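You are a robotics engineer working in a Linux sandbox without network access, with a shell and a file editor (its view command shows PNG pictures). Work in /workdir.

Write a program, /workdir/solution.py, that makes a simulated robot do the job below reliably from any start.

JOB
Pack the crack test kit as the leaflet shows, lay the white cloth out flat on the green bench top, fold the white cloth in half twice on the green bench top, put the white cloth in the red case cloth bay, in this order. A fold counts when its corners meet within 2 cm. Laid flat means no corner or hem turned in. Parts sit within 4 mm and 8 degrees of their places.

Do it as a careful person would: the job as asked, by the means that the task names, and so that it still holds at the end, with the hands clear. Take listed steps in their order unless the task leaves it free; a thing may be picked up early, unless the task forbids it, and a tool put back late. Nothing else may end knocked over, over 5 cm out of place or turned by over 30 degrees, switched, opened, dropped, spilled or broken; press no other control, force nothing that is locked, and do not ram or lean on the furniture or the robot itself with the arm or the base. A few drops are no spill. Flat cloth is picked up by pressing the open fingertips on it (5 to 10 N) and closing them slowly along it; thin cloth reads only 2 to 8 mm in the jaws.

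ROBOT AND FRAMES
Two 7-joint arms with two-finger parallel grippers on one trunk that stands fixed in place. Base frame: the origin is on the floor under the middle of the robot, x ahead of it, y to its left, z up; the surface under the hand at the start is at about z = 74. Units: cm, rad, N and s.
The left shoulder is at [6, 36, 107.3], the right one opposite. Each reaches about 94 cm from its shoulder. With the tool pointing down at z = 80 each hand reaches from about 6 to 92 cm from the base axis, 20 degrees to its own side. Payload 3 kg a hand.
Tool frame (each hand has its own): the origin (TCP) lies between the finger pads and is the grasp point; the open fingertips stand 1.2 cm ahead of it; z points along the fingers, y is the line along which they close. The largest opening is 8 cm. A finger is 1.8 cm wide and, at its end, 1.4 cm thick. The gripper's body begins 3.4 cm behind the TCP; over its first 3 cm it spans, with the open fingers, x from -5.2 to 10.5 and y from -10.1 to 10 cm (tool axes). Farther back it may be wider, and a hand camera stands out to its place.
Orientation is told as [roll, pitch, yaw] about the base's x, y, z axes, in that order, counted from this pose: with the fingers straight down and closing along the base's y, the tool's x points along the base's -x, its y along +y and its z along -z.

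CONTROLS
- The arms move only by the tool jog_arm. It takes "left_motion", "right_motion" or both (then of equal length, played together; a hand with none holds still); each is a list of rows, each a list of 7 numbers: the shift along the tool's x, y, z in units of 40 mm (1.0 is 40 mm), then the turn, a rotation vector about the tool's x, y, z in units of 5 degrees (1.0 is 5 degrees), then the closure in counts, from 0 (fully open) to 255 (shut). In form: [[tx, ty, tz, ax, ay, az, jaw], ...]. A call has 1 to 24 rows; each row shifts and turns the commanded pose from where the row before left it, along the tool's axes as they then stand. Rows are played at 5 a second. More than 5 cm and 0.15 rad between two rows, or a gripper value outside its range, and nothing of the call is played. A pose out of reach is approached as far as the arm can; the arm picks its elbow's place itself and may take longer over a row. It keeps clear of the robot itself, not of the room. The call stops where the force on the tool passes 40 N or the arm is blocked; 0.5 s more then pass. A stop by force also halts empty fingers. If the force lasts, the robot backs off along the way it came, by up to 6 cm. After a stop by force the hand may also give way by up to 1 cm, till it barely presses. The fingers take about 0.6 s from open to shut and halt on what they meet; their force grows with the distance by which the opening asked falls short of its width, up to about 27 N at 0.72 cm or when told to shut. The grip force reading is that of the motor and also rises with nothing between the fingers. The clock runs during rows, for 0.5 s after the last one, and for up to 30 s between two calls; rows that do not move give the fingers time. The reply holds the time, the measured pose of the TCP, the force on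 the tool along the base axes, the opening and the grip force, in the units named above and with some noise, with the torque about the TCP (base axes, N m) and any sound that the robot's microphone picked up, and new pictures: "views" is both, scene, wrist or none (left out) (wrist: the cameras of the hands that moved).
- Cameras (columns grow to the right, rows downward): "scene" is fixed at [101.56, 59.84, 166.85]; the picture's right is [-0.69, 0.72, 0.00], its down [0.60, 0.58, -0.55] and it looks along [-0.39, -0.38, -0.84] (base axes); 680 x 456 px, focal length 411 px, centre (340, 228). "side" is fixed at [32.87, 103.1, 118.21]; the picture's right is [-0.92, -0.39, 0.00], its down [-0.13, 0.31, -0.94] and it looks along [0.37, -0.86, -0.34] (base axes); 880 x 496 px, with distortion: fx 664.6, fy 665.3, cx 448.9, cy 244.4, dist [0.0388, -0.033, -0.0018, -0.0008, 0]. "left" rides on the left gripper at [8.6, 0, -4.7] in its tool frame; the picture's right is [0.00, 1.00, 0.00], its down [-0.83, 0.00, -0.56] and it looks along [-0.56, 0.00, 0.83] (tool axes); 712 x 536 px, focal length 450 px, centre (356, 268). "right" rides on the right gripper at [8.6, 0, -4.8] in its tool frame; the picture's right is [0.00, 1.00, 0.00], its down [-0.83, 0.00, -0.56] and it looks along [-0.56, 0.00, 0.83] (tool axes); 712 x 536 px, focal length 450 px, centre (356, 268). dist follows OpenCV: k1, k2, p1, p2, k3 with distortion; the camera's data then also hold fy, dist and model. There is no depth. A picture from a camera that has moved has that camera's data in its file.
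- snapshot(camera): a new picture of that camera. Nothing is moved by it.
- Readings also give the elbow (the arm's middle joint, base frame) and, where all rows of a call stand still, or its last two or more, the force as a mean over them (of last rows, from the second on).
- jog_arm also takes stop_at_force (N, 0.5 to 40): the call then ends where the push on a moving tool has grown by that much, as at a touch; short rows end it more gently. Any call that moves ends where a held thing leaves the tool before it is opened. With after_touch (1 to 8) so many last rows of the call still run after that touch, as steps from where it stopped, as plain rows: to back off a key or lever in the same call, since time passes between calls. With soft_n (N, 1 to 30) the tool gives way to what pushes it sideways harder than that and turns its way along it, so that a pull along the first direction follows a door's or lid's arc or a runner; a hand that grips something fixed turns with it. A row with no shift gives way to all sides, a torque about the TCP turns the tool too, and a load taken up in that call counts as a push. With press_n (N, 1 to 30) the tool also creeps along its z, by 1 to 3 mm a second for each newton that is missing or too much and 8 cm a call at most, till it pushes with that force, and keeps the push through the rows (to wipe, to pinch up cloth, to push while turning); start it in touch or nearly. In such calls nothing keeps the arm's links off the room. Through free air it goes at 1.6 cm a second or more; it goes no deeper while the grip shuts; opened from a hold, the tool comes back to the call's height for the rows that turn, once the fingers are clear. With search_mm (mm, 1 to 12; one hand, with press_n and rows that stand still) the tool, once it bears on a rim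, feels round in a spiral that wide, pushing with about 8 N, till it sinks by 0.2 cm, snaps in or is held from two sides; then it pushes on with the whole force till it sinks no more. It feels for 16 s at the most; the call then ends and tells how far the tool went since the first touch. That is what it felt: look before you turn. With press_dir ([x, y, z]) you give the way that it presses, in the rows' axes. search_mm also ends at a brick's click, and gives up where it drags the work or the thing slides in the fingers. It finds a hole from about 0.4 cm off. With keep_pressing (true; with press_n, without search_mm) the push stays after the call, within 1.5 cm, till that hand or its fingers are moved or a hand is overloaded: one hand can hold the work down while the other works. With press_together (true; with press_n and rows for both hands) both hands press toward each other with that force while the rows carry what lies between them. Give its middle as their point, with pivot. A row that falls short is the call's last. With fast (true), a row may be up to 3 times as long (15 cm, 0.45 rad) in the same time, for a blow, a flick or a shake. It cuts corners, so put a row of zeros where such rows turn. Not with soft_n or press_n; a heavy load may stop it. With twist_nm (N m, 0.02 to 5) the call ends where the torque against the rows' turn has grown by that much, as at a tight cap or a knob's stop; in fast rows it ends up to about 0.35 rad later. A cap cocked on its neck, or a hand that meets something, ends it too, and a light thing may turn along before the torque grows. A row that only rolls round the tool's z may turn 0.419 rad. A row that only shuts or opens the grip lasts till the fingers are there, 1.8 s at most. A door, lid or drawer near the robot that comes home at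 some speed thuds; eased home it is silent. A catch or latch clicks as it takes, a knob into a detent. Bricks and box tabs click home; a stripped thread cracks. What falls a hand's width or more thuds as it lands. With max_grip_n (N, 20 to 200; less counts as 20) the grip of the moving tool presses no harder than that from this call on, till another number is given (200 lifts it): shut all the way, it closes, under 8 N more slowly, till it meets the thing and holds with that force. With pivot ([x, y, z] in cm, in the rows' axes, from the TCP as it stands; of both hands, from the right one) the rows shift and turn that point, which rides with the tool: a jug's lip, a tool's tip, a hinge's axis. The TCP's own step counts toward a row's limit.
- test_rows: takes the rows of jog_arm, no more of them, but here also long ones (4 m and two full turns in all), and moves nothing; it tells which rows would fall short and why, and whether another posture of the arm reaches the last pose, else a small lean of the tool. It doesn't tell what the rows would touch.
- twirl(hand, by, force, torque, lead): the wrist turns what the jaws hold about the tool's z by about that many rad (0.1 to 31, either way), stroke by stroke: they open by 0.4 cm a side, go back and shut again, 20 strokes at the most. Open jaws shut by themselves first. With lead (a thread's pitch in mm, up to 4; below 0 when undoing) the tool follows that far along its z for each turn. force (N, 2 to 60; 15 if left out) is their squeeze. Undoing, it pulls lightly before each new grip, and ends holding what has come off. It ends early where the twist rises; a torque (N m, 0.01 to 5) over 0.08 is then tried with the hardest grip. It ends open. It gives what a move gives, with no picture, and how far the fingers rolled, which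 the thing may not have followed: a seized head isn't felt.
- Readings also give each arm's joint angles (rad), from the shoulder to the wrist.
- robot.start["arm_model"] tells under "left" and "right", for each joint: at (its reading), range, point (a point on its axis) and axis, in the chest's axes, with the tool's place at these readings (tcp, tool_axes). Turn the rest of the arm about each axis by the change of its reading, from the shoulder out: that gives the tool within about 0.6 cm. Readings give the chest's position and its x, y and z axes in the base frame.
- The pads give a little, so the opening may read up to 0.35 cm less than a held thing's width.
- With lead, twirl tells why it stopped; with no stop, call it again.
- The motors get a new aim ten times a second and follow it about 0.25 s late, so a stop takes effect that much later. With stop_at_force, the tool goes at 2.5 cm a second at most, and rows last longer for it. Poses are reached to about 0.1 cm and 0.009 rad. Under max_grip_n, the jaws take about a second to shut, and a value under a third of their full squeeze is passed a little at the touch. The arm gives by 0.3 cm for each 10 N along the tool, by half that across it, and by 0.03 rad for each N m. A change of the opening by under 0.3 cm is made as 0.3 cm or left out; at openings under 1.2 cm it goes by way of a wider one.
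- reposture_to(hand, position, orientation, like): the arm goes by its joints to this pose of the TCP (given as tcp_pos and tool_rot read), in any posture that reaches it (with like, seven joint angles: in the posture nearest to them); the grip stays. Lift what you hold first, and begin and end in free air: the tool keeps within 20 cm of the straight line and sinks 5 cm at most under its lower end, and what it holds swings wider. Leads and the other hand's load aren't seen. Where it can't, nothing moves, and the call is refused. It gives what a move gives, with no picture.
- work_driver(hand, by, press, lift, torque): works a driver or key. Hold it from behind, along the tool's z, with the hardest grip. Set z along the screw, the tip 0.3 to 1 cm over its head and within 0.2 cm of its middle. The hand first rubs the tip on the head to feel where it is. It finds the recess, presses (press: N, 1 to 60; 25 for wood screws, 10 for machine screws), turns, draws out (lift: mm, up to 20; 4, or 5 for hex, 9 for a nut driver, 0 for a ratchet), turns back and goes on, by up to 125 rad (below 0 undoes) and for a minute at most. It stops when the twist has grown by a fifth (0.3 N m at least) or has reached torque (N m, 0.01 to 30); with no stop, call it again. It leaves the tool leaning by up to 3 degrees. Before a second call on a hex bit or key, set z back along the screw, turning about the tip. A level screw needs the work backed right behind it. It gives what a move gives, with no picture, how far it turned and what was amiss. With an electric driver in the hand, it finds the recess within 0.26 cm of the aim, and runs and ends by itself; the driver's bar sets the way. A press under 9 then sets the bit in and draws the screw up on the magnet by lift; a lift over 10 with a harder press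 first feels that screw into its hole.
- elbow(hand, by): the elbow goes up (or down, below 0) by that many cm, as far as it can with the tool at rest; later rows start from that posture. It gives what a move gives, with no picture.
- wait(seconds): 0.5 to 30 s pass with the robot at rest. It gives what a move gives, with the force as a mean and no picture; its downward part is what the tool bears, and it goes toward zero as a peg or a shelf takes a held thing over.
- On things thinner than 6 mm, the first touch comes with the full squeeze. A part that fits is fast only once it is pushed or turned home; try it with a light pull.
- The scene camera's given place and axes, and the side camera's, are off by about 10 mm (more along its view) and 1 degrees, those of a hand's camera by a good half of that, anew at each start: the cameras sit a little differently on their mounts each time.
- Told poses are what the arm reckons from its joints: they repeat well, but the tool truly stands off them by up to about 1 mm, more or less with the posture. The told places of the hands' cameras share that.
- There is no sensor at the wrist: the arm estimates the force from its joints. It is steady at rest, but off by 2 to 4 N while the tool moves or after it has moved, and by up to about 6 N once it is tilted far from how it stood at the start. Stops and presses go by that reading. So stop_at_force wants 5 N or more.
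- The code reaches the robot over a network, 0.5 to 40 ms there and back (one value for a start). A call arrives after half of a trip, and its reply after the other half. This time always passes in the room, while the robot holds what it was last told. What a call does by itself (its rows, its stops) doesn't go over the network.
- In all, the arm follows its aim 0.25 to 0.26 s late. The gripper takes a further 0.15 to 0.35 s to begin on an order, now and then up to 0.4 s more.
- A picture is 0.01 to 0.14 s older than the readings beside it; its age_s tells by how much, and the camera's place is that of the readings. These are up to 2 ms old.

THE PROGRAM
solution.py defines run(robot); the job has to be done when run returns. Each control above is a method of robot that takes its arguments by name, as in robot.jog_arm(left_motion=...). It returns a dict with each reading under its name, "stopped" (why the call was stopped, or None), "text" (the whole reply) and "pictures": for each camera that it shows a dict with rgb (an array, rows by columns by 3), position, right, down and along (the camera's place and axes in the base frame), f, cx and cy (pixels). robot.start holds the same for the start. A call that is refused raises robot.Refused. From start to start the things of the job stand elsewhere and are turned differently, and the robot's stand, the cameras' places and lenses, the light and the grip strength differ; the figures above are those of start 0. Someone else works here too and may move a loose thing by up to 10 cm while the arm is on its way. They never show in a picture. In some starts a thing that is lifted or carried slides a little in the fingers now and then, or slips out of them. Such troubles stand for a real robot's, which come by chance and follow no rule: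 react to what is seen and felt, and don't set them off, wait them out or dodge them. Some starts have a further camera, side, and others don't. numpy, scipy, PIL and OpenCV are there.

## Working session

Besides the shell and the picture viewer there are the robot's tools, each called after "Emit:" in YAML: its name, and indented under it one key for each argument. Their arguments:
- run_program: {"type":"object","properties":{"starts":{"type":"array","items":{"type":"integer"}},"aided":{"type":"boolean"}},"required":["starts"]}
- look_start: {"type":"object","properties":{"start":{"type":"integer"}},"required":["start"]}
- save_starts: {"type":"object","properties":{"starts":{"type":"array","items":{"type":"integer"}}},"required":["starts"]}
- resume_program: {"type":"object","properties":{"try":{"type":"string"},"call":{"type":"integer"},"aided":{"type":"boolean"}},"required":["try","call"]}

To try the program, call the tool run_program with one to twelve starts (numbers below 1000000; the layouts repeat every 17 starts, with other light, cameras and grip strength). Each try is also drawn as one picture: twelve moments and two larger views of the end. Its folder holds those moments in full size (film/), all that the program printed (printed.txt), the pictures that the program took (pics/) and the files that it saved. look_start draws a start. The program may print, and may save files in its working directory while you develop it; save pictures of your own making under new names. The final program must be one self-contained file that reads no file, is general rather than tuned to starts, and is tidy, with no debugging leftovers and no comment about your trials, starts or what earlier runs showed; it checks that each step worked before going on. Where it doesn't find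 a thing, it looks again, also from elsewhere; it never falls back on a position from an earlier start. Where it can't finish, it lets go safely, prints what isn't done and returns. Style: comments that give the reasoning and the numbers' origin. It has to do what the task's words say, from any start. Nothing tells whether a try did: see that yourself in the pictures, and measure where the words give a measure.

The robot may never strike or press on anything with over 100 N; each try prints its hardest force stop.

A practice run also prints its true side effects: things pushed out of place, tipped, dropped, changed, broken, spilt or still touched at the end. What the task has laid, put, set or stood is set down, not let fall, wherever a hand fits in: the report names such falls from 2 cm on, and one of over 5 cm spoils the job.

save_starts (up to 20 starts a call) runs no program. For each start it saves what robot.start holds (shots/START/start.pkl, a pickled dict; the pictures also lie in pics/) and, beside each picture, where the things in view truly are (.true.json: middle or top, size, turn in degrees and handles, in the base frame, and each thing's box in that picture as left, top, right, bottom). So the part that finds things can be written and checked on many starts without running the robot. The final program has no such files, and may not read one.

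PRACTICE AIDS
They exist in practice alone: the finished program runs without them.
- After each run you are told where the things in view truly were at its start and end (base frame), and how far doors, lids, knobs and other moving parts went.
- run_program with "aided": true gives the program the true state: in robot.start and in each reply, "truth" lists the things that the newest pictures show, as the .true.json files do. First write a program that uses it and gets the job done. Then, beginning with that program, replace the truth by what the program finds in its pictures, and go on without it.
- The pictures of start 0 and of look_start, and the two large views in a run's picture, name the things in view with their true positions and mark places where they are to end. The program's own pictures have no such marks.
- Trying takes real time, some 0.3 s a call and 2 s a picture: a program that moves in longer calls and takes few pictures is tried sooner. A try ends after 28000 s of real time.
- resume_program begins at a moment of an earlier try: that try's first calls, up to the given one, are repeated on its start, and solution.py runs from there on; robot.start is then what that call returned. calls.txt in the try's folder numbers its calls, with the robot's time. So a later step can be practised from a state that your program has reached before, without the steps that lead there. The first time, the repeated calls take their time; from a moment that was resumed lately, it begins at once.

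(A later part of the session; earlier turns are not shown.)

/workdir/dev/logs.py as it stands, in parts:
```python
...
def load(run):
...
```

```bash
cd /workdir; for d in runs/068_start*; do tail -1 $d/printed.txt | cut -c1-170; done
```

```text
f5.0 aim(-0.3, 0.0) r2.2 soft0 roll0.11 deep0 spilt-0.0 packed 341 S flat 0.99 strip 0.5/0.3 square 2.3 bay 3.6 t595
f5.9 aim(-0.3, 0.0) r2.2 soft0 roll0.11 deep1 packed 226 S flat 0.98 strip 8.4/0.8 square 3.5 bay 2.9 t504
f8.0 aim(-0.3, 0.0) r1.8 soft0 roll0.18 deep0 packed 206 S flat 0.99 strip 1.2/1.6 square 3.4 bay 4.0 t473
f5.0 aim(-0.3, 0.0) r1.8 soft1 roll0.18 deep1 spilt0.0 packed 427 S flat 1.0 strip 0.4/0.9 !fold_to_square RuntimeError: cap
f5.0 aim(-0.3, 0.25) r2.2 soft0 roll0.11 deep0 spilt-0.1 packed 326 S flat 1.0 strip 5.8/0.3 square 2.4 bay 2.9 t609
f5.9 aim(-0.3, 0.25) r1.8 soft0 roll0.11 deep1 packed 209 S flat 1.0 strip 12.0/1.1 square 10.5 bay 10.1 t492
f5.0 aim(-0.65, -0.1) r2.2 soft0 roll0.18 deep0 packed 206 S flat 0.99 strip 2.1/0.5 square 3.6 bay 2.9 t473
f5.9 aim(-0.65, -0.1) r1.8 soft0 roll0.18 deep1 packed 240 S flat 0.99 strip 1.0/0.8 square 3.3 bay 1.9 t531
f8.0 aim(-0.65, 0.15) r2.2 soft0 roll0.11 deep0 packed 215 S flat 1.0 strip 2.2/1.7 square 2.2 bay 4.2 t513
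f5.9 aim(-0.3, 0.0) r2.2 soft1 roll0.11 deep1 packed 232 S flat 0.99 strip 2.0/3.6 square 3.3 bay 3.0 t495
f5.0 aim(-0.3, 0.25) r2.2 soft1 roll0.18 deep0 packed 231 S flat 1.0 strip 0.7/0.1 !fold_to_square S RuntimeError: cap
f5.0 aim(-0.65, 0.15) r1.8 soft0 roll0.18 deep1 packed 262 S flat 0.99 strip 11.2/0.6 square 4.7 bay 7.0 t574
```

```bash
cd /workdir; ls -l --time-style=full-iso runs/068_start169/pics/*.png | awk '{print $7,$9}' | sed 's#runs/068_start169/pics/##' | cut -c1-8,19- | awk 'NR%6==1' ; ls shots | head -30; python - <<'E'
import json,glob,numpy as np
for s in range(17):
    fs=glob.glob('/workdir/shots/%d/pics/*scene*.true.json'%s)
    if not fs: continue
    d=json.load(open(fs[0])); d=d if isinstance(d,list) else d.get('things',d)
    c=[t for t in d if t['name']=='red case'][0]; m=np.array(c.get('middle') or c.get('top'))[:2]
    print(s,m,' '.join('%s(%.0f,%.0f)'%(t['name'].split()[-1][:5],*(np.array(t.get('middle') or t.get('top'))[:2]-m)) for t in d if 'case' not in t['name'] and 'bench' not in t['name']))
E
```

```text
00:00:00 000_left.png
00:00:00 008_left.png
00:00:00 028_left.png
00:00:00 050_left.png
00:00:00 069_left.png
00:00:00 088_left.png
00:00:00 110_left.png
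00:00:00 128_left.png
00:00:00 147_left.png
00:00:00 169_left.png
00:00:00 204_left.png
00:00:00 225_right.png
00:00:00 252_left.png
00:00:00 276_left.png
0
1
10
11
12
13
14
15
16
2
3
4
5
6
7
8
9Traceback (most recent call last):
  File "<stdin>", line 6, in <module>
IndexError: too many indices for array: array is 0-dimensional, but 1 were indexed
```

```bash
cd /workdir; cat dev/m5_place.py; cat dev/dry.py | head -80
```

```text
# ---------------------------------------------------------------- the workplace

PARKED = {"left": Pose(np.array([36.0, 52.0, 110.0])), "right": Pose(np.array([36.0, -52.0, 110.0]))}
# The joints there with the elbow up; the arms are mirror images, so one list does for both.
PARKED_JOINTS = [-0.49, -0.85, 0.0, 2.6, 0.0, 1.4, -0.49]
# Where the hand camera looks, from the case's middle, and with which heading.
CASE_VIEWS = [((4, -2), 1.2), ((4, -2), -0.2), ((4, -4), -1.6), ((10, -6), -3.0)]
PART_VIEWS = [((15, -32), -3.3), ((-8, -32), -3.1), ((0, -32), -1.5)]
FURTHER_VIEWS = [[((0, -5), -1.0), ((12, -22), -0.3), ((-5, -48), -1.0)], [((18, -45), -0.6), ((-5, 20), 0.0), ((-8, -25), 0.3)]]
# The shares of a thing's edges that must show for it to count as found, and for a doubtful fit to be believed.
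FOUND, SURE = 0.5, 0.75
# Until the parts are found, anything as tall as a can may stand anywhere.
ANYWHERE = [Column(np.array([65.0, 0.0]), BENCH_Z + 15.5, (45.0, 80.0))]


class Workplace:
    """The robot, and what it has seen of the bench."""

    def __init__(self, robot):
        self.robot, self.arms = robot, Arms(robot)
        self.cameras = {hand: Camera() for hand in HANDS}
        self.case, self.near_edge, self.pockets = None, None, {}
        self.parts, self.overview = {}, []
        self.leaflet = []
        self.unknown = ANYWHERE
        self.doing = 0

    def obstacles(self, without=None):
        parts = [part.column for name, part in self.parts.items() if name != without]
        return parts + self.leaflet + self.unknown + (self.case.columns if self.case else [])

    def travel(self, hand, goal, load=None, without=None, margin=3.0):
        """Takes a hand to a pose through free air. Returns why it stopped, or None."""
        return self.arms.move(hand, *route(hand, self.arms.aim[hand], goal, self.obstacles(without), load, margin), turn=0.145)

    def park(self, hand):
        arms = self.arms
        stuck = np.linalg.norm(arms.aim[hand].p - PARKED[hand].p) > 3 and self.travel(hand, PARKED[hand])
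        if stuck:
            arms.move(hand, arms.aim[hand].at_height(PARKED[hand].p[2]))
        if stuck or arms.twist(hand) > 0.4:
            arms.reposture(hand, PARKED[hand], PARKED_JOINTS)

    def go(self, hand, goal):
        """The same for an empty hand that works alone; the other one makes way first."""
        self.park(OTHER[hand])
        stopped = FELL_SHORT if self.arms.twist(hand) > 1.25 else self.travel(hand, goal)
        if stopped != FELL_SHORT:
            return stopped
        self.park(hand)
        return self.travel(hand, goal)

    def look(self, hand):
        picture = self.robot.snapshot(camera=hand)["pictures"][hand]
        return View(picture, self.cameras[hand], self.arms.measured(hand).but(gap=self.arms.width(hand)))

    def look_at(self, hand, xy, distance, yaw):
        poses = [looking(hand, xy, distance + farther, yaw) for farther in (0, 4, 8, 12)]
        self.go(hand, poses[np.argmax(np.minimum(Postures(hand, poses).clearance(self.obstacles()), 3.0))])
        return self.look(hand)

    def find_case(self):
        """Finds the case, and calibrates the left camera on it. Returns the views."""
        for xy in [(50, 26), (62, 26), (50, 10), (50, 42), (55, -5)]:
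            views = [self.look_at("left", xy, 48, 0.0)]
            case, support = search_case(views)
            if support > 0.35:
                views += [self.look_at("left", case.xy(offset), 39, yaw) for offset, yaw in CASE_VIEWS]
                case, support = calibrate(views, case, (1.0, 1.0, 0.05), self.parts.values())
                if support > 0.6:
                    self.case = case
                    return views
        raise Unfinished("the case is not to be seen")

    def follow_case(self):
        """Finds the case again, as it may have been moved; what is packed has gone along. Returns the views."""
        views = [self.look_at("left", self.case.xy((2, -2)), 44, yaw) for yaw in (0.0, -1.0)]
        case, support = self.case.fitted(views, self.parts.values())
        if support < 0.6:
            case, support = search_case(views)
        if support < 0.4:
            raise Unfinished("the case is not to be seen")
        self.case = case
        self.parts = {name: self.home(part.kind) if part.sunk else part for name, part in self.parts.items()}
        return views

    def calibrate_right_camera(self):
        for distance in (44, 50):
            views = [self.look_at("right", self.case.xy((3, -5)), distance, yaw) for yaw in (0.4, 1.4)]
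            if calibrate(views, self.case, (0, 0, 0), self.parts.values())[1] > 0.85:
                return

    def survey(self):
        """Finds everything but the cloth."""
        views = self.find_case()
        self.read_tags(views)
        self.leaflet = search_leaflet(views, self.case)[0]
        self.calibrate_right_camera()
        self.find_parts(KINDS)
        self.leaflet, score = search_leaflet(views + self.overview, self.case)
        if score < FOUND:
            self.leaflet = [Column(self.case.xy((32, 4)), BENCH_Z + 26.5, (12.0, 30.0))]
        self.near_edge, score = search_near_edge(views + self.overview, self.case)
        if score < FOUND:
            raise Unfinished("the bench's near edge is not to be seen")

    def read_tags(self, views):
        """Each can belongs in the pocket that is tagged with its colour."""
        spots = np.array([at(self.case.xy(tag), Case.CAN_FOAM) for tag in Case.TAGS])[:, None] + lattice([0], [-1, 0, 1], [0])
        colours = ("blue", "red", "white")
        shares = agreement(views, lambda eye: [(colour, spots) for colour in colours])
        self.pockets = {colour + " can": Case.CAN_POCKETS[share.argmax()] for colour, share in zip(colours, shares)}
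        if len(set(self.pockets.values())) < 3:
            raise Unfinished("the pockets' tags cannot be told apart")
        self.pockets.update(Case.SMALL_POCKETS)

    def home(self, kind):
        """The part as it is to sit in its pocket."""
        pocket = self.pockets[kind.name]
        rim = Case.CAN_FOAM if pocket in Case.CAN_POCKETS else Case.LOW_FOAM
        return Part(kind, at(self.case.xy(pocket), Case.FLOOR), turn_z(self.case.yaw), rim - Case.FLOOR)

    def others(self, kind):
        return [part for name, part in self.parts.items() if name != kind.name]

    def resting_places(self):
        """Points, 0.4 cm apart, of the bench and of the case's floor and foam."""
        xy = self.case.middle + lattice(np.arange(-22, 41, 0.4), np.arange(-70, 36, 0.4))
        places = np.c_[xy, np.full(len(xy), BENCH_Z)]
        places[self.case.footprint.distance(places) < 0, 2] = Case.FLOOR
        for foam in self.case.columns[-2:]:
            places[foam.distance(places) < 0, 2] = foam.top
        return places

    def find_parts(self, kinds):
        """Finds these parts, on the bench at first, then in the case too and from further places."""
        for kind in kinds:
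            self.parts.pop(kind.name, None)
        self.overview, self.unknown, places = [], ANYWHERE, self.resting_places()
        for round_, spots in enumerate([PART_VIEWS] + FURTHER_VIEWS):
            self.overview += [self.look_at("left", self.case.xy(offset), 48, yaw) for offset, yaw in spots]
            for kind in kinds:
                if kind.name not in self.parts:
                    self._find_part(kind, places if round_ else places[places[:, 2] == BENCH_Z], round_ > 0)
            if len(self.parts) == len(KINDS):
                self.unknown = []
                return
        raise Unfinished("not to be seen: " + ", ".join(kind.name for kind in kinds if kind.name not in self.parts))

    def _find_part(self, kind, places, thorough):
        found = (search_part(kind, self.overview, places, attitude, self.others(kind)) for attitude in attitudes(kind))
        standing = next(found)
        best = standing if standing[1] > 0.8 else max(standing, *found, key=lambda option: option[1])
        if best[1] > (FOUND if thorough else 0.65):
            self.parts[kind.name] = best[0]
# dry run of the cloth steps with a fake robot that only integrates rows
__name__='x'
exec(open('/workdir/dev/o5.py').read())
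import pickle
VAR={"bay":[(5.4,4.6,10)],"inside":(9.2,2.3),"force":15,"ridge":2.2,"gap":3.4,"push":20,"over":0,"open":4.2}
def second_errors(): return (0,0)
def peek(*a): pass
def both_layers(*a): return True
def note(*a): pass
def note_cloth(t): pass
class Fake:
    def __init__(s):
        s.P={'left':(np.array([36.,52,110]),TOOL_DOWN.copy(),8.),'right':(np.array([36.,-52,110]),TOOL_DOWN.copy(),8.)}; s.n=0; s.start=s.rep(); s.worst=[]
    def rep(s):
        r={'stopped':None,'text':''}
        for h,(p,R,g) in s.P.items():
            r.update({h+'_tcp_pos':p,h+'_tool_rot':Rotation.from_matrix(R@TOOL_DOWN).as_euler('xyz'),h+'_width':max(g,.4),h+'_grip_force':20 if g<.1 else 0,h+'_wrist_force':[0,0,0],h+'_joint angles':[0]*7})
        return r
    def test_rows(s,**k): return {'text':''}
    def jog_arm(s,**k):
        for h in HANDS:
            rows=k.get(h+'_motion',[]); assert len(rows)<=24
            for r in rows:
                p,R,g=s.P[h]; assert np.linalg.norm(r[:3])*4<=5 and np.linalg.norm(r[3:6])*5/57.3<=.15,r
                s.P[h]=(p+R@np.array(r[:3])*4,R@Rotation.from_rotvec(np.array(r[3:6])*5,degrees=True).as_matrix(),8-r[6]*8/255)
            s.n+=len(rows)/ (2 if len([x for x in k if 'motion' in x])==2 else 1)
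        return s.rep()
def rect(c,a,d,wd):
    s=Sheet.__new__(Sheet); s.low=np.array([20.,-80]); g=lattice(np.arange(700),np.arange(1300)).reshape(700,1300,2)*CELL+s.low
    l=np.abs((g-c)@turn_z(a)[:2,:2]); s.mask=(l[...,0]<d/2)&(l[...,1]<wd/2); s.area=s.mask.sum()*.01; s.found=s.whole=True; s.light=s.mask*1.; s.blue=s.mask*0.
    contour = max(cv2.findContours(s.mask.astype(np.uint8), cv2.RETR_EXTERNAL, cv2.CHAIN_APPROX_NONE)[0], key=len); s.outline=s.low+CELL*contour[:,0,::-1]; s.middle=np.array(c,float); s.depth=CELL*ndimage.distance_transform_edt(s.mask); return s
class Near:
    def edge(s,*a): return 0.
    def stripe(s,*a): return 0.
close_up=lambda *a:Near()
_play=Arms.play
import traceback
def play(self,paths,*a,**k):
    who=[f.name for f in traceback.extract_stack() if f.name not in ('<module>','play','move','carry','travel','go','park','set_gap')]
    steps=self._steps(paths,2.0,.13)
    for h in paths:
        P=Postures(h,[q[h] for q in steps]); sp=P.spare.min(); cl=P.clearance(W.obstacles()).min()
        if sp<0 or cl<.3: print('   !!',h,who[-2:],'spare %.1f clear %.1f'%(sp,cl))
    return _play(self,paths,*a,**k)
Arms.play=play
for n in eval(sys.argv[1]):
    w,T=fake(n); W=w; w.robot=Fake(); w.arms=Arms(w.robot); e,cy=w.near_edge,w.case.middle[1]
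    for k in KINDS: w.parts[k.name]=w.home(k)
    class V:
        def project(s,p): return p
        def read(s,p,c): return np.zeros(3)
    w.look=lambda h:V()
    lx,y=laying_place(w,(math.pi/4,0)); fp,fa=folding_place(w),0.; R=turn_z(fa)[:2,:2]
    print(n,'case',w.case.middle,'line',lx,y-cy,'place',fp-(e,cy))
    Q=[rect((e+22,y),.1,33,37),rect((e+22,y),.1,34,37),rect((e+22,y),0,37,37),rect((e+20,cy-45),0,18.5,37),rect(fp,fa,37,18.5),rect((e+20,fp[1]),fa,18.5,18.5),rect(w.case.xy((-8.5,-38)),1.55,18.5,18.5)]
    def see_cloth(w,hand='right',near=None,distance=50):
        w.look_at(hand,Q[0].middle,distance,0.); return Q.pop(0) if len(Q)>1 else Q[0]
    def see_in_bay(w): return rect(w.case.xy(Case.BAY),1.55,18.5,18.5)
    def slide_whole(*a): print('slide',a[2:]); Q.insert(0,rect(a[1].middle+a[2],.1+a[3],33,37))
    s=lay_flat(w); s=fold_to_strip(w,s); s=fold_to_square(w,s); put_in_bay(w,s); print('  rows',w.robot.n); drop_over_bench(w)
```

```bash
cd /workdir; python - <<'E'
import pickle,glob,numpy as np
for d in sorted(glob.glob('runs/068_start*'))+sorted(glob.glob('runs/067_start*'))[:5]:
    L=pickle.load(open(d+'/log.pkl','rb')); T={t['name']:t for t in L[0][2]['truth']}
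    if d.endswith('167'): print({k:list(v) for k,v in list(T.items())[:3]})
    def P(t):
        for k in ('middle','top','place','position'):
            if k in t: return np.array(t[k])[:2]
        return np.array([np.nan]*2)
    m=P(T['red case'])
    print(d[-3:],int(d[-3:])%17,m,' '.join('%s(%.0f,%.0f)'%(k.replace(' ','')[:6],*(P(t)-m)) for k,t in T.items() if 'case' not in k and 'bench' not in k))
E
```

```text
{'blue cleaner can': ['name', 'centre', 'size', 'yaw', 'tilt', 'foot_top_z'], 'red dye can': ['name', 'centre', 'size', 'yaw', 'tilt', 'foot_top_z'], 'white developer can': ['name', 'centre', 'size', 'yaw', 'tilt', 'foot_top_z']}
167 14 [nan nan] bluecl(nan,nan) reddye(nan,nan) whited(nan,nan) inspec(nan,nan) standm(nan,nan) brassb(nan,nan) whitec(nan,nan) testki(nan,nan)
168 15 [nan nan] bluecl(nan,nan) reddye(nan,nan) whited(nan,nan) inspec(nan,nan) standm(nan,nan) brassb(nan,nan) whitec(nan,nan) testki(nan,nan)
169 16 [nan nan] bluecl(nan,nan) reddye(nan,nan) whited(nan,nan) inspec(nan,nan) standm(nan,nan) brassb(nan,nan) whitec(nan,nan)
170 0 [nan nan] bluecl(nan,nan) reddye(nan,nan) whited(nan,nan) inspec(nan,nan) standm(nan,nan) brassb(nan,nan) whitec(nan,nan)
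171 1 [nan nan] bluecl(nan,nan) reddye(nan,nan) whited(nan,nan) inspec(nan,nan) standm(nan,nan) brassb(nan,nan) whitec(nan,nan) testki(nan,nan)
172 2 [nan nan] bluecl(nan,nan) reddye(nan,nan) whited(nan,nan) inspec(nan,nan) standm(nan,nan) brassb(nan,nan) whitec(nan,nan) testki(nan,nan)
173 3 [nan nan] bluecl(nan,nan) reddye(nan,nan) whited(nan,nan) inspec(nan,nan) standm(nan,nan) brassb(nan,nan) whitec(nan,nan) testki(nan,nan)
174 4 [nan nan] bluecl(nan,nan) reddye(nan,nan) whited(nan,nan) inspec(nan,nan) standm(nan,nan) brassb(nan,nan) whitec(nan,nan) testki(nan,nan)
175 5 [nan nan] bluecl(nan,nan) reddye(nan,nan) whited(nan,nan) inspec(nan,nan) standm(nan,nan) brassb(nan,nan) whitec(nan,nan) testki(nan,nan)
176 6 [nan nan] bluecl(nan,nan) reddye(nan,nan) whited(nan,nan) inspec(nan,nan) standm(nan,nan) brassb(nan,nan) whitec(nan,nan)
177 7 [nan nan] bluecl(nan,nan) reddye(nan,nan) whited(nan,nan) inspec(nan,nan) standm(nan,nan) brassb(nan,nan) whitec(nan,nan) testki(nan,nan)
178 8 [nan nan] bluecl(nan,nan) reddye(nan,nan) whited(nan,nan) inspec(nan,nan) standm(nan,nan) brassb(nan,nan) whitec(nan,nan)
155 2 [nan nan] bluecl(nan,nan) reddye(nan,nan) whited(nan,nan) inspec(nan,nan) standm(nan,nan) brassb(nan,nan) whitec(nan,nan) testki(nan,nan)
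156 3 [nan nan] bluecl(nan,nan) reddye(nan,nan) whited(nan,nan) inspec(nan,nan) standm(nan,nan) brassb(nan,nan) whitec(nan,nan) testki(nan,nan)
157 4 [nan nan] bluecl(nan,nan) reddye(nan,nan) whited(nan,nan) inspec(nan,nan) standm(nan,nan) brassb(nan,nan) whitec(nan,nan) testki(nan,nan)
158 5 [nan nan] bluecl(nan,nan) reddye(nan,nan) whited(nan,nan) inspec(nan,nan) standm(nan,nan) brassb(nan,nan) whitec(nan,nan) testki(nan,nan)
159 6 [nan nan] bluecl(nan,nan) reddye(nan,nan) whited(nan,nan) inspec(nan,nan) standm(nan,nan) brassb(nan,nan) whitec(nan,nan) testki(nan,nan)
```

```bash
cd /workdir; python - <<'E'
import pickle,glob,numpy as np
for d in sorted(glob.glob('runs/068_start*'))[:12]:
    L=pickle.load(open(d+'/log.pkl','rb')); T={t['name']:t for t in L[0][2]['truth']}
    P=lambda t: np.array(t['centre'])[:2]
    m=P(T['red case'])
    print(d[-3:],int(d[-3:])%17,m,' '.join('%s(%.0f,%.0f)'%(k.replace(' ','')[:6],*(P(t)-m)) for k,t in T.items() if 'case' not in k and 'bench' not in k))
E
cat /tmp/k9.py | head -30; python /tmp/k9.py 068 | cut -c1-170
```

```text
167 14 [45.5 35. ] bluecl(2,-25) reddye(-17,-40) whited(12,-26) inspec(1,-40) standm(-14,-28) brassb(-7,-32) whitec(6,-58) testki(29,10)
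168 15 [55.5 40. ] bluecl(-4,-22) reddye(1,-36) whited(21,-24) inspec(10,-21) standm(-7,-32) brassb(15,-32) whitec(5,-58) testki(29,11)
169 16 [60.5 30. ] bluecl(-14,-32) reddye(2,-24) whited(19,-31) inspec(-6,-40) standm(10,-38) brassb(13,-21) whitec(3,-61)
170 0 [60.5 35. ] bluecl(2,-39) reddye(-7,-29) whited(9,-30) inspec(23,-30) standm(19,-21) brassb(1,-23) whitec(4,-55)
171 1 [55.5 25. ] bluecl(-11,-23) reddye(4,-30) whited(13,-34) inspec(-2,-41) standm(11,-21) brassb(-15,-41) whitec(0,-60) testki(29,9)
172 2 [55.5 30. ] bluecl(7,-31) reddye(-2,-24) whited(-11,-29) inspec(16,-21) standm(-0,-37) brassb(-13,-41) whitec(5,-55) testki(31,3)
173 3 [50.5 20. ] bluecl(-13,-31) reddye(7,-23) whited(6,-32) inspec(21,-26) standm(-1,-24) brassb(-8,-37) whitec(1,-56) testki(28,8)
174 4 [55.5 30. ] bluecl(-13,-30) reddye(-4,-23) whited(7,-25) inspec(20,-25) standm(9,-32) brassb(-3,-34) whitec(7,-60) testki(31,0)
175 5 [55.5 35. ] bluecl(6,-27) reddye(11,-36) whited(-11,-33) inspec(-1,-24) standm(-17,-20) brassb(-9,-24) whitec(4,-63) testki(30,-1)
176 6 [60.5 35. ] bluecl(-6,-25) reddye(-18,-28) whited(17,-28) inspec(3,-26) standm(-2,-34) brassb(-11,-39) whitec(2,-63)
177 7 [55.5 25. ] bluecl(-1,-26) reddye(14,-29) whited(14,-20) inspec(7,-25) standm(22,-31) brassb(-10,-22) whitec(6,-62) testki(28,8)
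178 8 [65.5 35. ] bluecl(-12,-22) reddye(-2,-27) whited(-3,-35) inspec(6,-29) standm(12,-37) brassb(-15,-35) whitec(-0,-57)
import re,glob,numpy as np,ast,sys
np.set_printoptions(precision=1,suppress=True,sign=' ',floatmode='fixed')
for run in sys.argv[1:]:
  for d in sorted(glob.glob('/workdir/runs/%s_start*'%run)):
    L=open(d+'/notes.txt').read().split('\n'); S={}; W=[]; M=[]
    for l in L:
        m=re.match(r'\[(\d+) \d+s\] CLOTH ([a-z ]+?) [\d./]+ (\[\[.*\]\]) (\S+) (\S+)',l)
        if m: S[m[2]]=np.array(ast.literal_eval(m[3])); S[m[2]+'#']=m[1]; S[m[2]+'z']=m[5]
        if ' width ' in l: W.append(l.split('width')[1].split()[0])
        if 'misfit' in l: M.append(l.split('->')[1].strip())
    if 'bay' not in S: continue
    print(d[-12:],W,M[-2:])
    for t in ('square','turned','bay pinch','bay landed','dropped','bay'):
        if t not in S: continue
        s=S[t][[0,3,1,2],:2]; s=s-s.mean(0)
        lo,la=(-s[:,0],s[:,1]) if t=='square' else (-s[:,1],-s[:,0])
        print('   %-10s #%s long'%(t,S[t+'#']),lo,'lat',la,'max %.1f'%max(np.linalg.norm(p-q) for p in s for q in s),'top',S[t+'z'])
068_start167 ['0.33'] ['(0.31 1.55 1.92)', '(0.07 2.12 2.35)']
   square     #290 long [-0.4 -0.2 -0.4  1.1] lat [-0.8 -0.1 -0.1  1.0] max 2.3 top 77.10
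   turned     #300 long [-0.5 -0.3 -0.4  1.0] lat [-0.9 -0.1 -0.1  1.0] max 2.4 top 77.00
   bay pinch  #308 long [-0.8 -0.5 -0.1  1.3] lat [-0.8 -0.1 -0.1  1.0] max 2.8 top 77.90
   bay landed #311 long [-1.2 -1.0  0.3  1.8] lat [-1.1 -0.2  0.0  1.1] max 3.6 top 78.00
   bay        #317 long [-1.2 -1.0  0.3  1.8] lat [-1.1 -0.2  0.0  1.1] max 3.6 top 76.70
068_start168 ['0.36'] ['(-0.08 1.53 1.79)', '(-0.09 2.02 2.12)']
   square     #244 long [ 0.2  0.8 -1.5  0.5] lat [-0.0  1.1 -1.5  0.5] max 3.5 top 76.40
   turned     #254 long [ 0.2  0.8 -1.4  0.5] lat [-0.0  1.1 -1.6  0.6] max 3.5 top 76.50
   bay pinch  #262 long [-0.4  0.3 -0.9  1.0] lat [-0.2  0.9 -1.5  0.6] max 2.8 top 77.90
   bay landed #265 long [-1.0 -0.5  0.1  1.5] lat [-0.5  0.8 -1.2  1.0] max 2.9 top 78.30
   bay        #271 long [-1.0 -0.4  0.1  1.5] lat [-0.5  0.8 -1.2  1.0] max 2.9 top 77.60
068_start169 ['0.39'] ['(1.52 1.94 1.64)', '(1.40 2.47 1.74)']
   square     #227 long [ 0.6  1.1 -0.9 -1.0] lat [-0.3  0.1  1.8 -1.6] max 3.4 top 77.60
   turned     #237 long [ 0.6  1.2 -0.8 -1.1] lat [-0.3 -0.0  1.9 -1.6] max 3.5 top 77.40
   bay pinch  #245 long [-0.5  1.4 -0.4 -0.6] lat [-1.0  0.3  2.0 -1.5] max 3.5 top 77.80
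   bay landed #248 long [-0.9  0.9  0.4 -0.4] lat [-1.5  0.4  2.2 -1.0] max 4.0 top 78.10
   bay        #254 long [-0.9  0.9  0.4 -0.4] lat [-1.5  0.4  2.2 -1.0] max 4.0 top 77.40
068_start171 ['1.10'] ['(-0.15 1.26 1.36)', '(-0.34 1.71 1.81)']
   square     #283 long [-0.3  0.9 -1.0  0.4] lat [-1.1  1.0 -0.3  0.6] max 2.4 top 76.40
   turned     #293 long [-0.3  0.9 -1.0  0.5] lat [-1.1  1.0 -0.3  0.5] max 2.4 top 76.40
   bay pinch  #301 long [-0.6  0.6 -0.7  0.7] lat [-1.0  1.1 -0.5  0.4] max 2.4 top 77.80
   bay landed #304 long [-1.2  0.2 -0.1  1.1] lat [-1.3  1.0 -0.3  0.5] max 2.9 top 77.80
   bay        #310 long [-1.2  0.3 -0.1  1.1] lat [-1.3  1.0 -0.3  0.5] max 2.9 top 77.00
068_start172 ['0.40'] ['(0.38 1.67 1.00)', '(0.45 1.79 0.86)']
   square     #232 long [ 3.2 -7.2  2.0  1.8] lat [-1.3  0.3  0.9  0.1] max 10.5 top 77.70
   turned     #242 long [ 3.3 -7.1  1.9  1.8] lat [-1.0 -0.4  1.1  0.3] max 10.4 top 77.80
   bay pinch  #250 long [ 2.2 -7.4  2.6  2.6] lat [-1.2  0.5  0.9 -0.0] max 10.0 top 79.20
   bay landed #253 long [ 1.9 -7.3  2.8  2.6] lat [-1.2 -0.3  1.0  0.5] max 10.2 top 79.70
   bay        #259 long [ 2.0 -7.3  2.7  2.5] lat [-1.3 -0.4  1.1  0.5] max 10.1 top 77.80
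068_start173 ['1.21'] ['(-0.14 1.82 1.56)', '(0.13 1.52 1.61)']
   square     #225 long [ 0.6  1.0 -0.8 -0.9] lat [ 0.5  1.8 -1.3 -0.9] max 3.6 top 76.20
   turned     #235 long [ 0.6  0.9 -0.7 -0.9] lat [ 0.5  1.8 -1.3 -0.9] max 3.5 top 76.20
   bay pinch  #243 long [ 0.3  0.8 -0.5 -0.6] lat [ 0.5  1.8 -1.4 -1.0] max 3.4 top 77.80
   bay landed #246 long [-0.1  0.2  0.1 -0.4] lat [ 0.3  1.7 -1.2 -0.9] max 2.9 top 77.50
   bay        #252 long [-0.1  0.3  0.1 -0.4] lat [ 0.3  1.8 -1.1 -0.9] max 2.9 top 76.90
068_start174 ['0.85'] ['(0.01 1.82 1.50)', '(-0.30 2.00 0.99)']
   square     #250 long [ 0.4  0.7 -1.4  0.2] lat [ 0.5  1.1 -1.4 -0.2] max 3.3 top 76.20
   turned     #260 long [ 0.4  0.7 -1.4  0.2] lat [ 0.4  1.0 -1.4 -0.2] max 3.2 top 76.10
   bay pinch  #268 long [ 0.2  0.6 -1.2  0.5] lat [ 0.5  1.0 -1.4 -0.2] max 3.0 top 77.90
   bay landed #271 long [-0.8 -0.1 -0.3  1.1] lat [ 0.0  0.8 -0.8 -0.1] max 1.9 top 77.50
   bay        #277 long [-0.8 -0.1 -0.3  1.1] lat [ 0.0  0.8 -0.8 -0.1] max 1.9 top 76.70
068_start175 ['0.31'] ['(1.74 1.09 0.49)', '(2.11 1.90 2.25)']
   square     #247 long [ 0.5  1.1 -0.8 -0.9] lat [-0.1  0.3  0.3 -0.5] max 2.2 top 77.30
   turned     #257 long [ 0.5  1.1 -0.7 -1.0] lat [-0.2 -0.0  0.5 -0.3] max 2.1 top 77.40
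   bay pinch  #265 long [-1.0  1.5 -0.0 -0.4] lat [-0.9  0.4  0.6 -0.0] max 2.8 top 78.70
   bay landed #268 long [-2.1  1.1  0.7  0.3] lat [-2.0  0.5  1.0  0.5] max 4.2 top 79.10
   bay        #274 long [-2.1  1.1  0.7  0.3] lat [-2.0  0.6  1.1  0.4] max 4.2 top 77.60
068_start176 ['0.37'] ['(-0.45 1.88 0.97)', '(-0.78 1.89 0.50)']
   square     #241 long [ 0.2  0.4 -0.3 -0.2] lat [ 1.5  0.0  0.3 -1.8] max 3.3 top 76.30
   turned     #251 long [ 0.0  0.4 -0.4 -0.1] lat [ 1.4 -0.0  0.4 -1.8] max 3.2 top 76.30
   bay pinch  #259 long [-0.8  0.1  0.3  0.4] lat [ 1.2  0.2  0.4 -1.7] max 3.1 top 78.60
   bay landed #262 long [-1.2 -0.2  0.7  0.9] lat [ 0.6 -0.0  1.0 -1.5] max 3.0 top 79.10
   bay        #268 long [-1.3 -0.3  0.6  0.9] lat [ 0.6 -0.0  1.0 -1.5] max 3.0 top 76.40
068_start178 ['0.40'] ['(0.82 3.32 2.45)', '(0.00 1.09 0.69)']
   square     #268 long [ 1.9 -2.0 -0.7  0.9] lat [ 0.9  2.2 -2.3 -0.7] max 4.7 top 77.80
   turned     #278 long [ 1.9 -2.2 -0.5  1.0] lat [ 0.9  2.0 -2.3 -0.6] max 4.6 top 77.60
   bay pinch  #286 long [ 1.1 -3.0  0.2  1.8] lat [ 1.4  2.3 -2.8 -1.0] max 6.1 top 79.10
   bay landed #289 long [ 0.1 -3.7  2.0  1.6] lat [ 1.3  2.1 -2.1 -1.3] max 7.1 top 79.50
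   dropped    #295 long [ 0.2 -3.7  2.0  1.6] lat [ 1.3  2.1 -2.1 -1.3] max 7.1 top 78.30
   bay        #306 long [ 1.4 -3.9  1.5  1.1] lat [ 0.5  2.5 -1.9 -1.1] max 7.0 top 78.40
```

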